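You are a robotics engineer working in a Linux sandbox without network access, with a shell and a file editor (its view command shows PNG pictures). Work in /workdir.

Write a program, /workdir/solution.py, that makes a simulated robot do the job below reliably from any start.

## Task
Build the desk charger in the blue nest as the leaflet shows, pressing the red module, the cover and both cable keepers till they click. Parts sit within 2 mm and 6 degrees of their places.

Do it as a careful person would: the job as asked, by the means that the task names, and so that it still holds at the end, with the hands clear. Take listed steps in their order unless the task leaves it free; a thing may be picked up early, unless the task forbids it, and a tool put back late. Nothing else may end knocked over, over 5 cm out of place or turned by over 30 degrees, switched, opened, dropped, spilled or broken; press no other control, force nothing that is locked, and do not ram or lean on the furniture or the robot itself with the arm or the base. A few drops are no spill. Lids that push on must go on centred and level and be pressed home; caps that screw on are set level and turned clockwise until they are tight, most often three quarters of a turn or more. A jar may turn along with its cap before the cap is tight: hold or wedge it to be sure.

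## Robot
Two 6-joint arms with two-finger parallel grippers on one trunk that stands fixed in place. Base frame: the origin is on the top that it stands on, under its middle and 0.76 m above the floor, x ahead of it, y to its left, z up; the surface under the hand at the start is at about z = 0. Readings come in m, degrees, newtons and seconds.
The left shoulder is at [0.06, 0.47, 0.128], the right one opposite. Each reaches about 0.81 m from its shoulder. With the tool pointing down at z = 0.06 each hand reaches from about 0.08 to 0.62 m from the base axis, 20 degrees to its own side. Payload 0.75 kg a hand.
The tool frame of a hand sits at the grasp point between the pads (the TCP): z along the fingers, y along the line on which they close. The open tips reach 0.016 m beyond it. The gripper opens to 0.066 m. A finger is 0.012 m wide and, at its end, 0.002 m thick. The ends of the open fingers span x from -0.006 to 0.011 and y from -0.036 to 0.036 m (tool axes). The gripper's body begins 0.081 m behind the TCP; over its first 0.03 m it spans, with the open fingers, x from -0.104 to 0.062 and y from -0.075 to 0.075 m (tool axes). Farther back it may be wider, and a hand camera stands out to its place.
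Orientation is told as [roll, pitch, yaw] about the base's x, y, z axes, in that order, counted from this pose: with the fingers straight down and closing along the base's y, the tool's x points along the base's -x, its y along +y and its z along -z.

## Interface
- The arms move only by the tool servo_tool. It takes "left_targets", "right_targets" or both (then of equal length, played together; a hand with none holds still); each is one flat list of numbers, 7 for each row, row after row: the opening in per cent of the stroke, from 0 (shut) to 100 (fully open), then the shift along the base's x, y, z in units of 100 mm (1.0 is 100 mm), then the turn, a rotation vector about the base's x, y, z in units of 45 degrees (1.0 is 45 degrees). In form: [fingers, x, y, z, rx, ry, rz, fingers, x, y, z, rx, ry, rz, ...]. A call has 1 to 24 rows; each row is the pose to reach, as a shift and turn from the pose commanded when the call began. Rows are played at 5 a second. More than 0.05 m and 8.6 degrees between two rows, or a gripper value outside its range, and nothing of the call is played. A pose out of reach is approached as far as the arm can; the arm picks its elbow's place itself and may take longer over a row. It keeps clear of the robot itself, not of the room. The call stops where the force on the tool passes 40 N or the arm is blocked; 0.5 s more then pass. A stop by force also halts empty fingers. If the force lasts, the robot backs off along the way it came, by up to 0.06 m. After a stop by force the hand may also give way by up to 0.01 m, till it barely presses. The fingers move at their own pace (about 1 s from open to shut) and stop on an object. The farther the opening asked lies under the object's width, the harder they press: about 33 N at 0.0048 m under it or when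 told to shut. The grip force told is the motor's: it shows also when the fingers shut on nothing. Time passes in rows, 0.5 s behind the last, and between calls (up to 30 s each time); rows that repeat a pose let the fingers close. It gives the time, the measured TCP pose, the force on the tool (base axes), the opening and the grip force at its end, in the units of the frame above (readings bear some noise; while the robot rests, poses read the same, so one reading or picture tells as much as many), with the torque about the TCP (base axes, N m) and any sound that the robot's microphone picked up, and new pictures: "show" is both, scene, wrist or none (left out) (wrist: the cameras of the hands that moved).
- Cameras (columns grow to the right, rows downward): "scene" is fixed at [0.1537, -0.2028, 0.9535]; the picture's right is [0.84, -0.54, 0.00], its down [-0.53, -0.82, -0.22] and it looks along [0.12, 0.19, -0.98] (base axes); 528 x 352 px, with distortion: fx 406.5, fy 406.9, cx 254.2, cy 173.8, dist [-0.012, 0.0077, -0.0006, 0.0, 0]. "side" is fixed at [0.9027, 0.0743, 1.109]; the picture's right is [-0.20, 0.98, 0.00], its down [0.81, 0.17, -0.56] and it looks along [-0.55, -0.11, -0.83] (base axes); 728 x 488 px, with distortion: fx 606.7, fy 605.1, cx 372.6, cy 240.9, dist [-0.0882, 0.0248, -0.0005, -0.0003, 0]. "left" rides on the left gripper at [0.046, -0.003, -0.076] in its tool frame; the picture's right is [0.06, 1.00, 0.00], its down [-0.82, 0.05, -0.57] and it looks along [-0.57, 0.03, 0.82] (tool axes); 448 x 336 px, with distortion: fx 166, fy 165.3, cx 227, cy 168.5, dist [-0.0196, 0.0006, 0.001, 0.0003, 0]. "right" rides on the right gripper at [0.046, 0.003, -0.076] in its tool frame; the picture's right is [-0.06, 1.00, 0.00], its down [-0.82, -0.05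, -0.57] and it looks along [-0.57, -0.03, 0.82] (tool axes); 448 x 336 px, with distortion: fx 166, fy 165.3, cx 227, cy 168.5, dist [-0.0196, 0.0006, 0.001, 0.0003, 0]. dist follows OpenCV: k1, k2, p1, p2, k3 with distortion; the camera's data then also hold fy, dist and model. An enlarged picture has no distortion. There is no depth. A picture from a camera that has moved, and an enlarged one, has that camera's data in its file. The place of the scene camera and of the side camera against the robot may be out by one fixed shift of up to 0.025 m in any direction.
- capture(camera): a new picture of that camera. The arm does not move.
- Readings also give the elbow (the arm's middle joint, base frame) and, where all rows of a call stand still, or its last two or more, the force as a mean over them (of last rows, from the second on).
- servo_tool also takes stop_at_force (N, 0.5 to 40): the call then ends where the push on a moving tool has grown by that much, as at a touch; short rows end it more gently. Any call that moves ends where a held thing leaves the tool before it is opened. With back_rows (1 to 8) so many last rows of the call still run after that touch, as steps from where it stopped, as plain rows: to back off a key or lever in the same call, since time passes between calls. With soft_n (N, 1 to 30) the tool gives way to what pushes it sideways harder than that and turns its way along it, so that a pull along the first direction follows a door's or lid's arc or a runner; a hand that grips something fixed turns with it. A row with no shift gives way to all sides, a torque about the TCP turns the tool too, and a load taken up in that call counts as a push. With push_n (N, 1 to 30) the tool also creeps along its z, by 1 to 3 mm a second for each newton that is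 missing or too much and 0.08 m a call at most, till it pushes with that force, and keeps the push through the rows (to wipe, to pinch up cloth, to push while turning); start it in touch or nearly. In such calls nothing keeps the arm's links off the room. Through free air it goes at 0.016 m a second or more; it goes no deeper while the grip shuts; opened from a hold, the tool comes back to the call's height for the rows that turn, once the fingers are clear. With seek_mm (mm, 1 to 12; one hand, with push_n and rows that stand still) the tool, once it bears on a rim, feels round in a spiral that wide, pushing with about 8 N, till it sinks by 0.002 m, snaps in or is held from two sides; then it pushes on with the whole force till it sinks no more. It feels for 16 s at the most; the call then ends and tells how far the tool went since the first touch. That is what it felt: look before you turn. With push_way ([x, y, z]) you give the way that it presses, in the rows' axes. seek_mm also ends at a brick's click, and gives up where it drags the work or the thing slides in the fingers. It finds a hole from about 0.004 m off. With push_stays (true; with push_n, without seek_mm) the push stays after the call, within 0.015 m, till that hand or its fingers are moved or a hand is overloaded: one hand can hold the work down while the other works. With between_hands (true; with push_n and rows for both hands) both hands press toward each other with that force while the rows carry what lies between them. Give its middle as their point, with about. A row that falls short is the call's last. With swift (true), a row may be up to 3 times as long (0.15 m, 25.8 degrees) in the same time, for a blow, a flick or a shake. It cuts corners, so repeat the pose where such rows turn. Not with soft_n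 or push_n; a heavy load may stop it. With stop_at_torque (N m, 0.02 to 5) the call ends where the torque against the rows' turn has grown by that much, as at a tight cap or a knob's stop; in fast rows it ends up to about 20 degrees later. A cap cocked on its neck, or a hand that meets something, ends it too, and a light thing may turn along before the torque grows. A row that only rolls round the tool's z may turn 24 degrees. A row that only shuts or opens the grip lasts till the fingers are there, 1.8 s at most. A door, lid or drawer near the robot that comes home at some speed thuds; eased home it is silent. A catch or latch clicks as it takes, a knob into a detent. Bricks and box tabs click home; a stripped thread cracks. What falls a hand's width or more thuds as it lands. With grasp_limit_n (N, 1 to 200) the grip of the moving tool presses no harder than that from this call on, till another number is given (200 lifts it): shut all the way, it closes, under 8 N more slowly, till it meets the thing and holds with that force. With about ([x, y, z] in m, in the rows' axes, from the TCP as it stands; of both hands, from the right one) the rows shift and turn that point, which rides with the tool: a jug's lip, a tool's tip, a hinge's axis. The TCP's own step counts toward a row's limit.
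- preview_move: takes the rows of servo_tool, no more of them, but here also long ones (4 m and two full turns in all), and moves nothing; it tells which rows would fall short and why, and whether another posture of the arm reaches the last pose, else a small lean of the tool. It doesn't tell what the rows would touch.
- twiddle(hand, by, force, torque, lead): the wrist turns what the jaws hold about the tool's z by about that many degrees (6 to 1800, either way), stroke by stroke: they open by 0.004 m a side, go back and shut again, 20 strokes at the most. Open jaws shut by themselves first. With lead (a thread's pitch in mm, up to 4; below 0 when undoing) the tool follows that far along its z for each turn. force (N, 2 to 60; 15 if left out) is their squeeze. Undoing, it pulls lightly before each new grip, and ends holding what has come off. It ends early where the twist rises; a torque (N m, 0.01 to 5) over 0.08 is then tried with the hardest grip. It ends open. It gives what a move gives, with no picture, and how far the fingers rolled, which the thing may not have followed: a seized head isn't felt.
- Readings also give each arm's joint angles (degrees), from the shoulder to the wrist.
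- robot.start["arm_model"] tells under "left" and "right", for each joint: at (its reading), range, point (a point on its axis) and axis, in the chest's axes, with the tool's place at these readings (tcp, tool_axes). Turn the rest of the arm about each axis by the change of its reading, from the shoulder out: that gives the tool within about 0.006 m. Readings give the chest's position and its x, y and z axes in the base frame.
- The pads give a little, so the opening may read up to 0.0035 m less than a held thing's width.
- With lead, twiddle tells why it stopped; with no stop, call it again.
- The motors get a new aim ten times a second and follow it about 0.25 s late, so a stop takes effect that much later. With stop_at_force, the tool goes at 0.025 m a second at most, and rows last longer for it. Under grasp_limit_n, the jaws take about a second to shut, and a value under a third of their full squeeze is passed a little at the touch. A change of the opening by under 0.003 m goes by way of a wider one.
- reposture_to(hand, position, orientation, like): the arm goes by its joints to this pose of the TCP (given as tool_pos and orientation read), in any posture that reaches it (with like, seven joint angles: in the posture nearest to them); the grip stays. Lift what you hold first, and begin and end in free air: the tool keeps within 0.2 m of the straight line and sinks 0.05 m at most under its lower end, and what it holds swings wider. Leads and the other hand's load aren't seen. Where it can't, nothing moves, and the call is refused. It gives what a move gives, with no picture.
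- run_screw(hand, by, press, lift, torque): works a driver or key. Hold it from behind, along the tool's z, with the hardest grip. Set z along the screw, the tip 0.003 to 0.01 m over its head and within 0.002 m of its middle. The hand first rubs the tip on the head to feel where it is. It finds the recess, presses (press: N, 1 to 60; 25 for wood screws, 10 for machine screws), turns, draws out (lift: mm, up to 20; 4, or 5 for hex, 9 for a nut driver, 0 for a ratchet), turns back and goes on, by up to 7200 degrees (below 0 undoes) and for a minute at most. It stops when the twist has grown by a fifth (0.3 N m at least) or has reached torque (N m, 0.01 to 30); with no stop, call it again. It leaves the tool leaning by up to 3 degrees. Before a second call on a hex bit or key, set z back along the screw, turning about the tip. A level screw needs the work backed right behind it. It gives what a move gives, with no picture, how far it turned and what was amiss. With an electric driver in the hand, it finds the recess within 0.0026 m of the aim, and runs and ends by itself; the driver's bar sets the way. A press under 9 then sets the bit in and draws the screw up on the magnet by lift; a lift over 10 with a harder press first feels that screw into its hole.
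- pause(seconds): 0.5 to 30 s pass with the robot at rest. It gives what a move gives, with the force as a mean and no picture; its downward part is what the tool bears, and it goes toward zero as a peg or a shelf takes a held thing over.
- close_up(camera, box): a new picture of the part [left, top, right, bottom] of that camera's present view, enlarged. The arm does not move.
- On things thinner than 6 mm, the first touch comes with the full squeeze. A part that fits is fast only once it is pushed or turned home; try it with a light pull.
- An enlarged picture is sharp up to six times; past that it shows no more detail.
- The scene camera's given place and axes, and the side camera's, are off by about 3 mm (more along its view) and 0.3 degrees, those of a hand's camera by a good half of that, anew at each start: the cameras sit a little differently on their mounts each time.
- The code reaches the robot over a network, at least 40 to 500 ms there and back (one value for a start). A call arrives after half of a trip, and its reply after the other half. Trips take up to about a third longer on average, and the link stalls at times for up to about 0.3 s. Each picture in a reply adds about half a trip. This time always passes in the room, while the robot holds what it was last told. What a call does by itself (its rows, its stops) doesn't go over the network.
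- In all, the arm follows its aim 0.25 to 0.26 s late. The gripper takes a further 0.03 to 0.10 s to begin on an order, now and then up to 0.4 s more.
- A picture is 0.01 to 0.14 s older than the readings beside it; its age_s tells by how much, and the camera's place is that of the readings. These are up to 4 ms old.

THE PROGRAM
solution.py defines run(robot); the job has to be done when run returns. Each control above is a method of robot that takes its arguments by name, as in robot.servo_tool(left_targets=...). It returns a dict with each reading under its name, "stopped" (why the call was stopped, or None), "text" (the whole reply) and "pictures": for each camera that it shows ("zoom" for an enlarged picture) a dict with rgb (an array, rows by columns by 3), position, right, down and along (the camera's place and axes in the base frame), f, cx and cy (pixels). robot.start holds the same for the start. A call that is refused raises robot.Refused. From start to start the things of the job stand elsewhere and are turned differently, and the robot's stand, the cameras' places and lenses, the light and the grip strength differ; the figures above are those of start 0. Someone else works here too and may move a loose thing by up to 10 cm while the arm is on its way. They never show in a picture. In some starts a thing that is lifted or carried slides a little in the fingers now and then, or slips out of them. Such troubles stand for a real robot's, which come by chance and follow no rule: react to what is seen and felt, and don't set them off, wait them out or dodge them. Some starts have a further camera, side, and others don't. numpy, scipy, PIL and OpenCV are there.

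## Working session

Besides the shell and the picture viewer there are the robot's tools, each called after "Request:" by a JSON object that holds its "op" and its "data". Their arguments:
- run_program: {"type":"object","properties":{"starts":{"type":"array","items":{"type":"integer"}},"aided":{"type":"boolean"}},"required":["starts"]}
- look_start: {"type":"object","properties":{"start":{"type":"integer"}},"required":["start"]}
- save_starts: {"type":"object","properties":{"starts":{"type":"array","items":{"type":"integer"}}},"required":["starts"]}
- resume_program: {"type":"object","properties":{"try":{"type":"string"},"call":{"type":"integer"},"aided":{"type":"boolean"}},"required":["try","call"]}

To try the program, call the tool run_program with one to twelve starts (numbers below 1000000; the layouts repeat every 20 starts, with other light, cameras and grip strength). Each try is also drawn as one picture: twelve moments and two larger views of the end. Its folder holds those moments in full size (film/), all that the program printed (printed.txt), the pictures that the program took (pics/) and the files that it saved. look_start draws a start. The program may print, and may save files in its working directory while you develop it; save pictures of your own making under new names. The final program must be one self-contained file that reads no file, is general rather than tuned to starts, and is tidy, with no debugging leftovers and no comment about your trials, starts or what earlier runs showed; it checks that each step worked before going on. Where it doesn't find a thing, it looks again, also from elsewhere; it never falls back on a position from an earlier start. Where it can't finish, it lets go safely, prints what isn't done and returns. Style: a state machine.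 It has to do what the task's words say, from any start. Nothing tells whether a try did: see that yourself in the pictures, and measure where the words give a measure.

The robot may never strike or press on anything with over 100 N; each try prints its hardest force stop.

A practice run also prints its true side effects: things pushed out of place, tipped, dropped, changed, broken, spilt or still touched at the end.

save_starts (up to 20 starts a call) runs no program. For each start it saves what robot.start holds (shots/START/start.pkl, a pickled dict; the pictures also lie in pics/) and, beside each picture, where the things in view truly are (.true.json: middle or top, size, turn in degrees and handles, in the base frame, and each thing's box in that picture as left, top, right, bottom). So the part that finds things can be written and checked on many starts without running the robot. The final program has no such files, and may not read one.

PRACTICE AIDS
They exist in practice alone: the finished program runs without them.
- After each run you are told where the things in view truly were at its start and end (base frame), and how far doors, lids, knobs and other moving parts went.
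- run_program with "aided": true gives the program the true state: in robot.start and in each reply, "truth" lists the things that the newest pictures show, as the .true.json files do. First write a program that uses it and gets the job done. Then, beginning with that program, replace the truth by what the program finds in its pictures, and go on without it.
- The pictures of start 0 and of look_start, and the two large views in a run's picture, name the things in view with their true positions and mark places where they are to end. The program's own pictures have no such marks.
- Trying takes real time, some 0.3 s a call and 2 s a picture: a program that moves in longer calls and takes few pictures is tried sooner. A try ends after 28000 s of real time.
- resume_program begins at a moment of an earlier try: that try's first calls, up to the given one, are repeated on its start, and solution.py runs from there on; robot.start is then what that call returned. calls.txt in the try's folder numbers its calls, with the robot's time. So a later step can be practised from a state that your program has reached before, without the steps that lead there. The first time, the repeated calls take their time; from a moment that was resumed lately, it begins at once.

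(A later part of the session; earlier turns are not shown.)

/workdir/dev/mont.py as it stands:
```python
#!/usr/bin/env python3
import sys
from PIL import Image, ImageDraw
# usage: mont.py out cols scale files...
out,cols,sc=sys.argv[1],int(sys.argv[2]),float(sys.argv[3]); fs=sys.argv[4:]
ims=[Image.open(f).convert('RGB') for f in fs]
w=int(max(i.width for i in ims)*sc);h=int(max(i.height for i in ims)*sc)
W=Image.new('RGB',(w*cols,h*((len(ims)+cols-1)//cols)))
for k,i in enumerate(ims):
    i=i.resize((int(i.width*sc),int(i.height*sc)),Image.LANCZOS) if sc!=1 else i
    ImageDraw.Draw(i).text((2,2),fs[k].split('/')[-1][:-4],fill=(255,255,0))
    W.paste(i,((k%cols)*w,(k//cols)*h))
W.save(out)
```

```bash
cd /workdir; sed -n 286,400p runs/027_start204/log.txt | sed -E 's/ +/ /g; s/\[ /[/g; s/ \]/]/g' | cut -c1-150
```

```text
STATE 218 red module find t=501 real=739
 mv 219 r free to [-111.31 -358.43 200.61] miss [1.45 -0.17 -0.31] F [3.7 -2. -5.2] w 65.7
 mv 220 l free to [227.88 93.11 59.3] miss [1.7 -0.81 -1.01] F [1.6 -2.6 0.] w 65.7
 mv 222 l free to [231.92 80.83 59.66] miss [-1.55 -0.4 1.11] F [-3.8 5.6 -2.4] w 65.7
 adopt 0223 MODULE [228.45 88.99 2.8] yaw -128.9 tilt 90.4 sup [0.64 0.56] z [-0.25 -0.89]
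 misfit [65.91 103.76 -32.57 4.43 -90.45 3.91]
STATE 223 red module choose t=518 real=755
 plan 7.74 left w 26 stage lean 0/0 tip [-1.5 0. 18.] goal [231. 110. 2.95]
STATE 223 red module pick t=518 real=756
 mv 224 l free to [218.12 81.76 50.57] miss [-1.31 -2.91 1.35] F [0.8 -5.2 -0.1] w 35.2
 track 0225 MODULE OK sup [0.62 0.62] inn [0.4 -0.42 0.46 1.73 -3.34 0.11] z 3.5
 mv 226 l free to [219.85 85.22 31.79] miss [0.39 0.79 -1.19] F [-0.7 3.5 -1.7] w 35.2
 mv 227 l free to [219.17 84.52 16.22] miss [-0.27 0.04 -0.76] F [0.6 -4. 0.] w 35.2
 mv 228 l free to [219.86 84.59 17.06] miss [0.42 0.1 0.09] F [-0.7 2. -1.6] w 35.6
 mv 230 l cont to [220.58 82.6 29.97] miss [0.82 -1.29 0.94] F [-0.1 -0.8 -0.5] w 25.1
 mv 231 l free to [221.59 81.37 53.11] miss [1.01 -1.23 1.14] F [1.2 -3. -0.7] w 25.1
 track 0232 MODULE OK sup [0.53 0.53] inn [-0.64 -0.2 0.08 0.25 -1.73 0.6] z 1.6
STATE 232 red module carry t=536 real=779
 mv 233 l free to [210.82 110.37 44.65] miss [-0.17 0.35 0.98] F [-2.2 3.5 -2.2] w 25.1
STATE 233 red module put_down t=539 real=783
 track 0234 MODULE OK sup [0.52 0.52] inn [0.08 -0.01 0.35 -0.05 -0.85 -0.15] z 0.8
 mv 235 l cont to [210.75 112.06 20.21] miss [-0.31 2.08 -1.48] F [-0.1 -0.4 -2.3] w 25.1
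 mv 236 l cont to [211.44 109.92 17.53] miss [0.38 -0.06 0.84] F [2.9 -5. 0.8] w 25.1
 mv 238 l cont to [210.95 111.26 30.75] miss [-0.02 0.82 1.14] F [2.3 -1.5 -0.4] w 35.0
 mv 239 l free to [211.54 110.85 49.14] miss [0.6 -0.41 2.4] F [0.7 -0.6 -0.2] w 35.0
STATE 239 red module find t=551 real=796
 mv 240 l free to [226.52 109.51 60.99] miss [-0.82 1.21 -0.69] F [-1.5 3.4 -0.7] w 65.8
 mv 242 l free to [215.11 113.15 62.28] miss [-0.56 -0.64 0.57] F [0.9 -0.5 -0.1] w 65.8
 adopt 0243 MODULE [221.78 108.56 2.88] yaw 116.9 tilt 90.2 sup [0.57 0.64] z [2.81 0.54]
 misfit [66.12 124.44 -32.44 -15.29 -89.32 -14.79]
STATE 243 red module choose t=558 real=806
 plan 5.50 left w 26 final lean 45/45 tip [1.06 -0. 16.06] goal [200.68 -30.71 24.7]
STATE 243 red module pick t=558 real=807
 mv 244 l free to [207.78 110.25 46.76] miss [0.38 1.41 -2.49] F [-0.6 2.5 -2.4] w 34.6
 track 0245 MODULE OK sup [0.75 0.75] inn [-1.41 -0.29 0.83 0.02 1.64 -0.15] z 2.3
 mv 246 l free to [206.23 108.84 31.13] miss [-1.01 -0.06 -2.34] F [-0.2 0.4 -2.9] w 34.6
 mv 247 l free to [205.88 108.6 18.28] miss [-1.37 -0.2 0.81] F [-0.1 1.7 0.3] w 34.9
 mv 248 l free to [206.47 108.28 18.57] miss [-0.77 -0.51 1.1] F [0.3 2.2 0.3] w 34.8
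 mv 249 l free to [206.38 107.99 18.47] miss [-0.87 -0.81 1.] F [-1.1 1.9 4.5] w 35.2
 mv 250 l free to [206.38 108.19 18.37] miss [-0.87 -0.61 0.9] F [0.1 5.6 1.9] w 34.8
 mv 252 l cont to [206.72 106.56 29.18] miss [0.07 -1.02 -1.4] F [-0.5 -1. -0.8] w 25.0
 mv 253 l free to [206.36 107.74 49.94] miss [-0.37 1.19 -1.24] F [0.5 6.3 -0.9] w 25.0
 track 0254 MODULE OK sup [0.65 0.65] inn [-0.39 -0.16 0.85 0.65 -0.33 -0.33] z 1.6
STATE 254 red module carry t=581 real=831
 mv 256 l free to [216.43 -24.08 81.79] miss [1.64 1.46 0.75] F [-4.9 7. 0.] w 25.0
STATE 256 red module align t=589 real=840
 track 0257 MODULE OK sup [0.45 0.46] inn [-0.05 0.05 1.14 0.14 1.24 -0.24] z 1.7
 track 0257 HOUSING OK sup [0.65 0.67] inn [-0.84 1.74 -0.62 0.52 0.51 -0.42] z 3.2
 track 0257 BOARD OK sup [0.56] inn [-0.04 0.06 -0.52 -0.32 0.41 -0.04] z 1.5
 track 0257 NEST OK sup [0.85] inn [-0.62 0.07 -0.34 -0.19 0.63 0.01] z 3.2
 mv 258 l free to [215.24 -23.48 59.71] miss [0.24 1.67 0.79] F [-4.7 6.9 -1.6] w 25.0
 track 0259 MODULE OK sup [0.51 0.51] inn [0.54 -0.2 1.59 -0.87 0.13 0.4] z 1.6
 track 0259 BOARD OK sup [0.58 0.58] inn [0.02 0.3 -0.46 -0.38 0.47 0.11] z 2.5
 track 0259 HOUSING OK sup [0.67] inn [-0.13 0.11 -0.16 0.19 -0.01 -0.01] z 1.0
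 track 0259 NEST OK sup [0.92] inn [-0.14 0.1 -0.6 0.25 0.26 -0.12] z 2.3
STATE 259 red module insert t=592 real=849
 mv 260 l cont to [216.75 -25.55 56.57] miss [1.79 -0.52 -0.67] F [-0.6 1.2 -1.7] w 25.0
 mv 261 l free to [216.36 -24.75 56.66] miss [1.4 0.29 -0.58] F [-3.5 5.9 -1.2] w 25.0
 mv 262 l cont to [215.67 -26.86 53.01] miss [0.73 -1.8 1.77] F [7.2 -10.9 2.8] w 25.0
 misfit [0.04 -2.17 2.82 -0.61 0.21 0.27]
 mv 263 l cont to [215.27 -26.55 53.] miss [0.33 -1.49 3.76] F [2.5 -3.4 3.8] w 25.0
 bear 4 [215.59 -26.76 52.83] F [-1.9 0.5 9.]
 bear 9 [217.1 -25.81 51.54] F [-0.6 -2.9 13.3]
 bear 15 [222.03 -22.77 46.35] F [-4.4 3.5 20.2]
 track 0267 MODULE NO sup [0.4 0.54] inn [-5.3 -2.07 4.23 -7.52 17.97 1.86] z 3.1
>> red module: it is not in the fingers as it should be
STATE 267 red module recover t=608 real=878
 mv 268 l cont to [223.05 -22.96 75.81] miss [1.03 -0.24 -0.34] F [0.6 0.1 -1.2] w 25.1
STATE 268 red module carry t=612 real=884
 mv 270 l free to [207.06 108.46 42.79] miss [0.15 -0.6 -1.14] F [1.1 -1.5 -0.8] w 25.1
STATE 270 red module put_down t=618 real=893
 track 0271 MODULE NO sup [0.49 0.69] inn [7.46 1.03 -8.52 -1.04 15.48 5.16] z 4.7
 mv 272 l cont to [204.87 108.11 24.1] miss [-2.03 -0.94 2.17] F [-2.7 1.7 6.] w 25.2
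 mv 273 l cont to [204.74 106.75 21.33] miss [-2.16 -2.3 4.39] F [-3.2 5.4 6.5] w 25.0
 mv 275 l cont to [205.46 104.96 31.43] miss [-0.29 -1.42 0.03] F [0.1 -3.2 -0.8] w 35.1
 mv 276 l free to [205.43 105.3 47.85] miss [-0.03 0.34 0.43] F [0.7 2.9 0.4] w 35.1
STATE 276 red module review t=630 real=906
 mv 278 l free to [-116.84 362.59 200.5] miss [2.42 -1.09 -0.41] F [4.3 2.6 -3.5] w 35.1
 track top TRAY OK sup [0.68] inn [-0.11 0.1 1.57 0.08 -0.12 -0.04] z 1.8
 nest [187.44 -34.25 10.49] moved [0.03 0.01 -0.01 0. -0.01 -0.01]
 mv 292 l free to [181.58 -9.61 172.98] miss [-2.78 -0.77 -1.23] F [0. -2. -0.1] w 66.1
 nest [188.09 -32.86 10.52] moved [0.65 1.39 0.03 -0.01 -0.02 0.19]
STATE 293 red module inspect t=652 real=932
 mv 294 l free to [200.51 -2.51 88.87] miss [1.91 -0.09 -1.65] F [0.7 -0.7 -1.4] w 66.1
 track 0295 HOUSING OK sup [0.69 0.69] inn [-2.77 0.71 0.06 0.54 0.48 -0.39] z 3.3
 track 0295 NEST OK sup [0.62] inn [0.44 -0.76 -0.05 -0.41 0.18 -0.4] z 2.8
 track 0295 BOARD OK sup [0.52] inn [-0.71 0.78 0.18 -0.04 0.48 0.26] z 2.3
 track 0295 HOUSING OK sup [0.64 0.64] inn [-0.08 0.23 0.23 0.46 0.28 -0.07] z 1.6
 misfit [-0.08 0.49 0.22 -0.08 0.16 0.01]
 track 0295 BOARD OK sup [0.52 0.52] inn [-0.11 0.11 0.14 -0.1 0.36 -0.01] z 1.0
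 misfit [0.27 0.45 -0.22 -0.05 0.08 -0.18]
 track 0295 GUIDE NO sup [0.05 0.05] inn [-0.35 -0.42 -0.15 -0.86 0.76 0.49] z 3.5
 track 0295 COOLER OK sup [0.61 0.61] inn [-0.39 0.17 -0.36 -0.17 0.82 0.] z 1.9
 misfit [0.24 -0.04 -0.24 0.01 0. 0.18]
 mv 296 l free to [175.7 -38.21 99.1] miss [-1.38 0.28 1.43] F [-0.1 0.9 -1.7] w 66.1
 track 0297 HOUSING OK sup [0.56 0.55] inn [-0.12 -1.07 1.1 -0.2 0.26 0.08] z 2.3
 track 0297 NEST OK sup [0.78] inn [0.09 0.31 -0.53 0.23 0.06 -0.05] z 1.5
 track 0297 BOARD OK sup [0.48] inn [-0.15 -0.15 0.02 0.28 0.27 0.25] z 1.4
 track 0297 GUIDE NO sup [0.15 0.18] inn [1.9 2.25 2.64 2.06 -6.96 -3.47] z 6.2
 mv 299 l free to [198.23 -35.92 95.06] miss [-0.07 0.15 -2.66] F [2.7 -6.5 -0.5] w 66.1
 track 0300 HOUSING OK sup [0.57 0.57] inn [0.04 -0.9 0.53 -0.57 -0.36 0.06] z 2.0
 track 0300 BOARD OK sup [0.54] inn [-0.01 -0.05 -0.09 0.21 -0.16 0.12] z 0.9
 track 0300 NEST OK sup [0.88] inn [-0.23 0.18 -0.52 0.17 0.45 0.01] z 2.2
 track 0300 GUIDE NO sup [0.06 0.05] inn [0.58 -0.1 -0.55 0.6 1.04 -0.31] z 2.9
>> light guide: it may have come loose
STATE 300 light guide find t=672 real=950
 mv 301 l free to [220.98 -20.01 93.55] miss [2.84 2.86 -2.59] F [-3. 7.9 -3.4] w 66.1
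 mv 303 l free to [218.11 -7.01 88.63] miss [-0.99 -0.98 -1.54] F [2.8 -7. 0.9] w 66.1
 adopt 0304 GUIDE [223.87 -11.22 30.97] yaw -49.1 tilt 96.5 sup [0.62 0.55] z [30.42 31.3]
 misfit [-14.98 3.91 -5.31 -38.93 -88.08 2.58]
STATE 304 light guide choose t=680 real=961
 mv 306 l free to [-117.18 364.08 201.77] miss [1.93 0.47 0.84] F [4. 1.5 -2.3] w 66.1
 plan 7.39 right w 12 stage lean 26/15 tip [-1.45 -0. 17.39] goal [166. -180. 6.]
STATE 306 light guide pick t=691 real=973
 mv 308 r free to [233.01 -29.62 69.22] miss [-0.8 -1.05 -3.89] F [-2.7 -3.9 -3.1] w 21.1
```

```bash
cd /workdir; sed -n 470,566p runs/027_start204/log.txt | sed -E 's/ +/ /g; s/\[ /[/g; s/ \]/]/g' | cut -c1-150; cat src/c_parts.py
```

```text
STATE 355 red module find t=796 real=1117
 mv 357 r free to [-114.74 -358.78 201.3] miss [-1.86 -0.43 -0.34] F [2.1 -2.1 -0.9] w 66.1
 mv 358 l free to [215.76 107.5 66.57] miss [-0.5 -2.73 1.2] F [1.4 -5.3 1.1] w 66.1
 mv 360 l free to [220.37 98.24 59.67] miss [1.46 -0.89 0.5] F [-4. 7.1 -1.6] w 66.1
 adopt 0361 MODULE [214.65 106.51 2.9] yaw 141.0 tilt 90.1 sup [0.76 0.58] z [0.32 1.73]
 misfit [60.84 123.39 -32.45 -14.97 -89.37 -15.]
STATE 361 red module choose t=816 real=1138
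 plan 5.46 left w 26 final lean 45/45 tip [1.06 -0. 16.06] goal [199.6 -30.19 24.7]
STATE 361 red module pick t=816 real=1139
 mv 363 l free to [199.52 105.51 48.25] miss [-0.79 -0.83 -1.04] F [-1.2 5.9 -0.6] w 34.5
 track 0364 MODULE OK sup [0.75 0.75] inn [-0.61 -0.86 0.42 -0.32 1.52 -0.07] z 2.0
 mv 365 l free to [200.14 104.7 32.13] miss [-0.22 -1.38 -1.36] F [-0.1 3.2 -1.7] w 34.5
 mv 366 l free to [199.22 107.07 18.49] miss [-1.15 1.03 0.99] F [-0.2 7.4 1.6] w 34.5
 mv 367 l free to [199.38 106.66 18.46] miss [-0.98 0.62 0.96] F [0. 6.9 1.2] w 34.5
 mv 368 l free to [199.62 105.46 18.46] miss [-0.75 -0.58 0.96] F [-1.2 2. 2.1] w 34.4
 mv 369 l free to [199.54 105.36 18.57] miss [-0.82 -0.68 1.07] F [-1.2 1.8 2.] w 34.8
 mv 371 l cont to [199.49 105.68 29.89] miss [-0.23 -0.93 -0.38] F [0.4 0.4 -0.4] w 25.0
 mv 372 l free to [199.29 104.17 51.35] miss [-0.2 -1.51 -0.53] F [-1.1 1.3 -1.2] w 25.0
 track 0373 MODULE OK sup [0.66 0.66] inn [0.19 -0.09 0.33 0.45 0.35 -0.19] z 1.1
STATE 373 red module carry t=843 real=1167
 mv 375 l free to [212.33 -24.7 82.7] miss [-1.2 0.23 1.37] F [-4.2 4.6 0.3] w 25.0
STATE 375 red module align t=851 real=1176
 track 0376 MODULE OK sup [0.41 0.41] inn [0.03 0.2 0.64 0.97 0.58 -0.44] z 0.9
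 track 0376 HOUSING OK sup [0.65 0.65] inn [-0.58 1.45 -0.49 0.47 0.29 -0.28] z 2.6
 track 0376 BOARD OK sup [0.55] inn [0. 0.04 -0.32 -0.28 0.15 -0.27] z 1.5
 track 0376 NEST OK sup [0.85] inn [-0.52 -0.09 -0.6 -0.18 0.69 -0.04] z 3.1
 mv 377 l free to [217.16 -23.19 56.58] miss [3.56 1.41 -2.64] F [-3.7 5. -1.6] w 25.0
 track 0378 MODULE OK sup [0.56 0.57] inn [0.12 -0.01 1.2 0. 1.05 -0.16] z 1.4
 track 0378 BOARD OK sup [0.58 0.58] inn [-0.08 0.34 -0.37 -0.01 0.32 -0.25] z 2.0
 track 0378 HOUSING OK sup [0.7] inn [-0.03 0.06 -0.08 0.07 0.11 0.] z 0.5
 track 0378 NEST OK sup [0.88] inn [-0.63 -0.1 -0.35 0.33 0.27 -0.11] z 3.2
STATE 378 red module insert t=854 real=1184
 mv 379 l cont to [215.26 -25.32 56.82] miss [1.65 -0.78 -0.78] F [4.5 -6.9 -1.4] w 25.0
 mv 380 l free to [214.15 -24.42 57.79] miss [0.53 0.12 0.18] F [-1.1 2.1 -0.6] w 25.0
 mv 381 l cont to [214.2 -26.05 53.67] miss [0.61 -1.49 2.07] F [1.2 -1.9 3.1] w 25.0
 misfit [0.02 -1.78 3.1 -0.56 0.16 0.07]
 mv 382 l cont to [213.87 -26.83 53.56] miss [0.29 -2.28 3.96] F [-1.7 1.2 2.5] w 25.0
 bear 4 [214.19 -26.74 53.28] F [-0.9 1.5 10.7]
 bear 9 [215.92 -25.18 51.4] F [-0.9 1.4 15.5]
 bear 15 [220.85 -22.65 46.63] F [2.1 -5.5 20.8]
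 track 0386 MODULE OK sup [0.51 0.59] inn [-3.01 -1.19 13.44 -10.79 16.48 1.44] z 2.8
 track 0386 BOARD OK sup [0.54 0.54] inn [-0.21 -0.41 -0.15 -0.23 0.11 -0.43] z 1.5
 track 0386 HOUSING OK sup [0.72] inn [0.01 -0.17 -0.14 -0.12 0.26 0.06] z 1.1
 track 0386 NEST OK sup [0.79] inn [-0.16 0.08 -0.29 0.24 0.38 -0.17] z 2.1
 misfit [8.85 -0.4 -4.68 -1.06 -3.57 -0.18]
 mv 388 l cont to [222.18 -22.81 58.23] miss [0.7 0.92 -0.4] F [-0.4 -0.5 -0.6] w 31.3
 mv 389 l free to [222.88 -21.71 71.85] miss [0.71 1.09 -2.37] F [-1.3 3. -2.5] w 31.3
STATE 389 red module check t=877 real=1221
 mv 390 l free to [221.12 -8.03 85.99] miss [0.85 -0.95 2.62] F [1.6 -2.2 -0.8] w 66.1
 track 0391 HOUSING OK sup [0.61 0.62] inn [0.15 0.63 0.39 0.39 -0.12 0.48] z 1.7
 track 0391 BOARD NO sup [0.38] inn [0.43 1.04 0.6 0.31 0.2 0.] z -1.0
 track 0391 NEST OK sup [0.6] inn [-0.13 -0.72 0.24 -0.41 0.44 -0.25] z 3.3
 track 0391 MODULE NO sup [0.25 0.39] inn [11.81 -2.68 -9.64 -4.82 -6.21 5.32] z 7.2
 mv 392 l free to [201.27 -29.98 91.29] miss [-0.91 -0.49 3.06] F [-3.4 14.7 -2.] w 66.1
 track 0393 HOUSING OK sup [0.5 0.5] inn [-0.67 0.11 0.98 -0.32 -0.04 -0.05] z 2.5
 track 0393 BOARD OK sup [0.45] inn [0.44 0.61 0.43 0.05 0.07 0.23] z 2.5
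 track 0393 NEST OK sup [0.85] inn [0.79 0.34 -0.56 0.09 0.68 0.23] z 4.1
 track 0393 MODULE NO sup [0.32 0.42] inn [6.87 5.64 -0.69 7.03 -1.18 8.91] z 5.1
>> red module: it is not where it was let go
STATE 393 red module recover t=886 real=1230
 mv 394 l cont to [201.34 -32.3 121.64] miss [1.09 -1.92 1.33] F [2.1 -9.9 2.8] w 66.1
STATE 394 red module review t=890 real=1233
 mv 396 l free to [-120.96 364.31 199.69] miss [-1.14 1.24 -1.18] F [2.2 1.8 -2.6] w 66.1
 track top TRAY OK sup [0.67] inn [-0.16 0.12 1.34 0.12 -0.02 -0.01] z 1.5
 nest [187.8 -34.32 10.47] moved [-0.21 -0.12 -0.05 0. -0.04 -0.01]
 mv 410 l free to [184.28 -9.78 174.05] miss [-0.42 -0.87 -0.13] F [0.5 -1.7 -1.2] w 66.1
 nest [188.43 -33.1 10.51] moved [0.63 1.22 0.04 -0.01 -0. 0.22]
STATE 411 red module inspect t=912 real=1259
 mv 412 l free to [190.31 -19.42 98.01] miss [0.77 -0.71 0.96] F [2. -5.4 -0.7] w 66.1
 track 0413 HOUSING OK sup [0.65 0.65] inn [-0.23 -1.05 -0.01 -0.07 -0.13 -0.17] z 1.3
 track 0413 NEST OK sup [0.67] inn [-0.16 -0.44 0.09 -0.37 0.09 -0.26] z 2.0
 track 0413 BOARD OK sup [0.46] inn [0.37 0.41 0.15 0.06 0.15 0.] z 1.2
 track 0413 HOUSING OK sup [0.65 0.68] inn [-0.09 0.34 0.2 0.51 0.4 -0.08] z 1.4
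 misfit [0.08 0.57 0.32 -0. 0.16 -0.01]
 track 0413 BOARD OK sup [0.46 0.45] inn [-0.02 0.05 0.16 -0.04 0.08 -0.02] z 0.4
 misfit [0.44 0.44 -0.24 -0.07 0.09 0.04]
 track 0413 GUIDE NO sup [0.03 0.04] inn [-2.78 2.12 -0.22 9.18 3.72 -1.62] z 5.2
 track 0413 COOLER OK sup [0.5 0.51] inn [-0.21 0.06 0.06 0.41 0.27 0.22] z 0.9
 misfit [0.22 -0.01 -0.27 -0.03 0.01 0.18]
 mv 414 l free to [178.63 -39.47 96.69] miss [0.45 -0.56 -0.96] F [1.6 -12.3 3.] w 66.1
 track 0415 HOUSING OK sup [0.54 0.54] inn [-0.93 -0.68 0.98 -0.01 0.24 0.] z 2.3
 track 0415 NEST OK sup [0.81] inn [0.03 0.34 -0.37 0.26 0.1 -0.04] z 1.4
 track 0415 BOARD OK sup [0.44] inn [-0.14 -0.09 0.17 0.26 0.18 0.14] z 0.9
 track 0415 GUIDE NO sup [0.09 0.11] inn [4.3 -2.84 0.99 -6.57 -5.59 -2.24] z 5.9
 mv 417 l free to [199.74 -31.82 95.94] miss [0.5 0.54 -1.75] F [-2.4 4.7 -3.2] w 66.1
 track 0418 HOUSING OK sup [0.6 0.61] inn [0.1 -0.56 0.22 -0.2 -0.15 -0.] z 0.9
 track 0418 NEST OK sup [0.91] inn [-0.46 -0.05 -0.45 0.07 0.32 -0.1] z 2.0
 track 0418 BOARD OK sup [0.53] inn [0.26 -0.04 0.18 0.09 -0.25 -0.01] z 1.1
 track 0418 GUIDE NO sup [0.03 0.07] inn [3.45 0.73 -0.14 -4.65 -6.13 0.03] z 6.0
>> light guide: it may have come loose
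STATE 418 light guide find t=929 real=1278
 mv 419 l free to [222.15 -20.99 94.47] miss [2.04 -1.01 -1.67] F [3.9 -10. 0.8] w 66.1
 mv 421 l free to [222.79 -8.47 93.91] miss [0.39 0.35 -0.25] F [1.4 -4.8 0.1] w 66.1
 mv 423 l free to [221.77 -21.47 89.9] miss [-0.98 0.24 0.47] F [-4.2 13.4 -3.2] w 66.1
 adopt 0424 GUIDE [224.95 -14.54 33.74] yaw -131.6 tilt 66.9 sup [0.43 0.54 0.46] z [34.03 29.64 34.67]
 misfit [-13.56 2.7 -2.6 -14.74 -65.03 -2.03]
STATE 424 light guide choose t=944 real=1294


# ---------------------------------------------------------------- the things of the job

SIDES = (-1, 1)
NEST_FLOOR, TRAY_TOP = 16.0, 12.0


def nest_solids():
    pocket = outline(56.6, 29.5, 4.9)
    return [box(80, 45, (0, 12.3), 'steel', fillet=0.4), box(68.45, 39.35, (12.3, 21), 'navy', 4.1, fillet=0.4),
            loft([(pocket, NEST_FLOOR), (pocket, 21)], None), loft([(pocket, 17.6), (outline(58.2, 31.2, 4.9), 21)], None)]


def tray_solids():
    return [box(175, 100, (0, TRAY_TOP), 'steel', 8, fillet=0.5)]


def housing_solids():
    solids = [box(56, 29, (0, 20), 'white', 4.65, fillet=0.5), box(53.1, 26.1, (6.3, 20), None, 2.3),
              box(39.3, 26.1, (3.2, 6.3), None), box((-56, -53.1), 11.05, (6.3, 20), None)]
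    for s in SIDES:
        solids += [box((53.1, 56), (4.55 * s, 21.55 * s), (6.3, 20), None), box(34.85, (15.85 * s, 22.25 * s), (3.2, 6.3), 'white')]
    return solids + [lathe(31.1 * s, -18, [(1.95, 6.3), (1.95, 10.9), (0.55, 14.8)], 'white', 12) for s in SIDES]


def board_solids():
    holes = [(-31, -18, 2.4), (31, -18, 2.4), (27, 4, 2.4), (-1, -10, 1.45), (-1, 10, 1.45)]
    chips = [(-16, 18, 3, 1.5, 'black'), (21, -12, 2, 2, 'black'), (-18, -18, 2.5, 2, 'black'),
             (12, 18, 0.85, 1.5, 'gold'), (29, -9, 0.8, 1.5, 'gold'), (-10, -18, 0.8, 1.5, 'gold')]
    solids = [box(36, 23, (0, 1.6), 'green', 2.1)]
    solids += [box((x - a, x + a), (y - a, y + a), (0, 1.6), None) for x, y, a in holes]
    solids += [box((x - a, x + a), (y - b, y + b), (1.6, 2.2), colour) for x, y, a, b, colour in chips]
    solids += [box((-28.9, -13.1), (5.4 * s, 10.9 * s), (1.6, 20.85), 'yellow', fillet=1) for s in SIDES]
    solids += [box((-31.85, -10.15), 5.4, (1.6, 21.25), 'black'), box((9.5, 16.5), 11.95, (1.6, 6.55), 'black'),
               box((11.62, 14.38), 9.55, (1.6, 6.55), None)]
    for x in (-31, 22, 31):
        solids += [lathe(x, 18, [(3.3, 1.6), (3.3, 12.5)], 'black', 16, fillet=0.5),
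                   lathe(x, 18, [(2.9, 12.2), (2.9, 12.5)], 'metal', 16, paint=True)]
    return solids


def guide_solids():
    return [lathe(0, 0, [(6, 3.9), (6, 26)], 'mint', 24, fillet=0.4), lathe(0, 0, [(0.65, 0), (1.85, 2.7), (1.85, 3.9)], 'mint pin', 12),
            lathe(0, 0, [(2.5, 26), (2.5, 27.6), (0.85, 32)], 'mint tip', 12)]


def cooler_solids():
    fins = [box((1.35 * s, 5 * s), (y - 0.73, y + 0.73), (4, 26), 'metal') for s in SIDES for y in np.linspace(-14.27, 14.27, 7)]
    return [box(1.35, 15, (4, 26), 'metal')] + fins + [lathe(0, 10 * s, [(0.2, 0), (1, 2.3), (1, 4)], 'metal pin', 10) for s in SIDES]


def module_solids():
    return [box(2.95, 13, (18.1, 22), 'red', fillet=0.4), box(0.8, 13, (4.5, 18.1), 'red'), box(0.8, 9.1, (0, 4.5), 'gold')] + [
        box((0.8 * s, 2.7 * s), 8, (4.7, 16.8), 'black') for s in SIDES]


def block_solids(colour, half):
    return [box((-9.05, 3.92), half, (0, 21), colour, fillet=0.3), box((3.92, 7.7), half - 2.37, (0, 21), colour),
            box((7.7, 9.05), half, (0, 21), colour, fillet=0.3)] + [
        box((-8.2, -4.47), (3.17 * s, 4.95 * s), (20.7, 21), 'brass pad', paint=True) for s in SIDES]


def cover_solids():
    solids = [box(56, 29, (2.6, 18), 'white', 4.9, fillet=0.6), box(53.6, 26.6, (0, 16), None, 2.7), box(40, 25.8, (0, 16), 'white'),
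              box((-56, -53.6), 10.9, (0, 11), None), box((23.7, 30.4), (0.65, 7.35), (16, 18), None)]
    solids += [box((53.6, 56), (4.6 * s, 21.4 * s), (0, 11), None) for s in SIDES]
    return solids + [box((x - 2.7, x + 2.7), 5.25, (16, 18), None) for x in (-32, -8)]


def keeper_solids():
    return [box(7, 13, (2.95, 16), 'grey', 3.05, fillet=0.3), box(2.25, 4.9, (0, 2.95), 'grey peg', fillet=0.4),
            box(7, 0.96, (12, 16), None), loft([(circle(0, 12, 2.5, 14), x) for x in (-7, 7)], None, axis=0)]


def finger_solids(s):
    return [loft([(outline((-2.2, 7.9), (0.1 * s, 1.7 * s)), 16), (outline((-21.3, 17.9), (5.4 * s, 24.7 * s)), -36)], 'black')]


class Kind:
    """What is known about one sort of thing, in its own frame; z is up when it is fitted.

    rests: its axes that may point up when it lies loose.
    stands: those on which it may be put down on the way.
    turns: how many times it looks the same in a full turn about z.
    faces: for each axis along which the fingers may close, where the two faces are and
        their flat patches (u0, u1, v0, v1) in the two other axes, and a cost if they are risky.
    anchors: the points that the fingers may aim at, the best first.
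    waist: the height about which it looks much the same when turned over.
    contrast: how well its edges show where the light is poor.
    """

    def __init__(self, solids, spacing, cell, rests=(Z,), stands=(Z,), turns=1, faces=None, anchors=(), waist=None, contrast=1.0):
        self.solids, self.spacing, self.cell = solids, spacing, cell
        self.rests, self.stands, self.faces, self.anchors, self.contrast = rests, stands, faces, anchors, contrast
        self.twins = np.array([turn(Z, 360 * k / turns) for k in range(turns)])
        self.flips = [] if waist is None else [shift(0, 0, 2 * waist) @ turn(axis, 180) for axis in (X, Y)[:1 + (turns == 1)]]

    def model(self):
        return Model(self.solids, self.spacing, self.cell)

    def resting(self, R, place, floor):
        """The pose that has this rotation, its middle over the place and its lowest point on the floor."""
        middle = R @ self.model.middle
        return pose(R, (place[0] - middle[0], place[1] - middle[1], floor - (self.model.hull @ R[2]).min()))


def block_kind(colour, half):
    sides = (Z, X, -X, Y, -Y, -Z)
    return Kind(block_solids(colour, half), 1.0, 0.4, sides, sides, anchors=[(0, 0, 10.5)], waist=10.5,
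                faces={0: (-9.05, 9.05, [(-half, half, 0, 21)]), 1: (-half, half, [(-9, 4, 0, 21), (7.7, 9, 0, 21)]),
                       2: (0, 21, [(-9, 9, -half, half)])})


NEST = Kind(nest_solids(), 2.5, 0.7, turns=2)
TRAY = Kind(tray_solids(), 3.0, 2.0, turns=2)
FINGERS = {s: Kind(finger_solids(s), 1.2, 0.7) for s in SIDES}
HOUSING = Kind(housing_solids(), 2.0, 0.6, faces={1: (-29, 29, [(-50, 50, 0, 20)])},
               anchors=[(x, 0, 10) for x in (0, -20, 20, -38, 38)])
BOARD = Kind(board_solids(), 1.5, 0.5, anchors=[(-21, 0, 11)],
             faces={0: (-31.85, -10.15, [(-5.4, 5.4, 2, 21)]), 1: (-10.9, 10.9, [(-28.5, -13.5, 2, 20.5)])})
GUIDE = Kind(guide_solids(), 1.0, 0.4, (Z, X), (X,), 24, {1: (-6, 6, [(-4, 4, 4, 26)])}, [(0, 0, 17)], 15, 0.55)
COOLER = Kind(cooler_solids(), 1.2, 0.3, (X, Z, Y, -Z), (X, Y, -Z), 2,
              {0: (-5, 5, [(-15, 15, 4, 26)]), 1: (-15, 15, [(-5, 5, 4, 26)]), 2: (4, 26, [(-5, 5, -8, 8)])}, [(0, 0, 15)], 15)
MODULE = Kind(module_solids(), 1.0, 0.3, (X, Z, -Z), (X,), 2,
              {1: (-13, 13, [(-3, 3, 18, 22), (-1, 1, 4.5, 18)]), 2: (0, 22, [(-0.8, 0.8, -9, 9)], 4)}, [(0, 0, 15), (0, 0, 18)])
INLET, ORANGE_PORT, BLUE_PORT = block_kind('black', 13), block_kind('orange', 10.5), block_kind('blue', 10.5)
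COVER = Kind(cover_solids(), 2.0, 0.6, faces={1: (-29, 29, [(-50, 50, 3, 18)])}, anchors=[(0, 0, 10)])
KEEPER = Kind(keeper_solids(), 1.0, 0.4, (Z, X, Y, -Z), (Z, X, Y, -Z), 2,
              {0: (-7, 7, [(-10, 10, 3, 16)]), 1: (-13, 13, [(-4.5, 4.5, 3, 16)])}, [(0, 0, 9.5)], 9.5)
SHELLS = (HOUSING, COVER)

# The leaflet's steps. seat is the part's pose in its base and sink how far it goes down after it
# first meets the base. press is the spot, in its own frame, that is pushed till it clicks, and
# proud how high over its seat it may stand before that.
Step = collections.namedtuple('Step', 'name kind base seat sink press proud', defaults=[None, 0.0])
STEPS = [
    Step('lower housing', HOUSING, 'nest', shift(0, 0, NEST_FLOOR), 4.6),
    Step('main board', BOARD, 'lower housing', shift(0, 0, 6.7), 8.3),
    Step('light guide', GUIDE, 'main board', shift(27, 4, -2.3), 3.9),
    Step('cooling block', COOLER, 'main board', shift(-1, 0, -2.4), 4),
    Step('red module', MODULE, 'main board', shift(13, 0, 2), 4.5, (0, 0, 22), 4.0),
    Step('mains inlet', INLET, 'lower housing', shift(-48.6, 0, 6.8) @ turn(Z, 180), 13.2),
    Step('orange port block', ORANGE_PORT, 'lower housing', shift(48.6, -13.1, 6.8), 13.2),
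    Step('blue port block', BLUE_PORT, 'lower housing', shift(48.6, 13.1, 6.8), 13.2),
    Step('top cover', COVER, 'lower housing', shift(0, 0, 17.8), 6.6, (5, 0, 18), 4.0),
    Step('first cable keeper', KEEPER, 'top cover', shift(-8, 0, 15.05), 2.95, (0, 0, 16), 2.4),
    Step('second cable keeper', KEEPER, 'top cover', shift(-32, 0, 15.05), 2.95, (0, 0, 16), 2.4),
]
```

```bash
cd /workdir; ls runs/027_start204/v | sed -n 1,400p | grep -E "^0(259|267|386|391|393|47[7-9]|480|50[7-9]|51[01])" | tr '\n' ' '; python dev/mont.py /tmp/m.png 3 0.9 runs/027_start204/v/0259o.png runs/027_start204/v/0267o.png runs/027_start204/v/0386o.png runs/027_start204/v/0391.png runs/027_start204/v/0393.png runs/027_start204/v/0476.png
```

```text
0259.pkl 0259.png 0259o.png 0267.pkl 0267.png 0267o.png 0386.pkl 0386.png 0386o.png 0391.pkl 0391.png 0391o.png 0393.pkl 0393.png 0393o.png 0478.pkl 0478.png 0480.pkl 0480.png 0509.pkl 0509.png 0511.pkl 0511.png 
```

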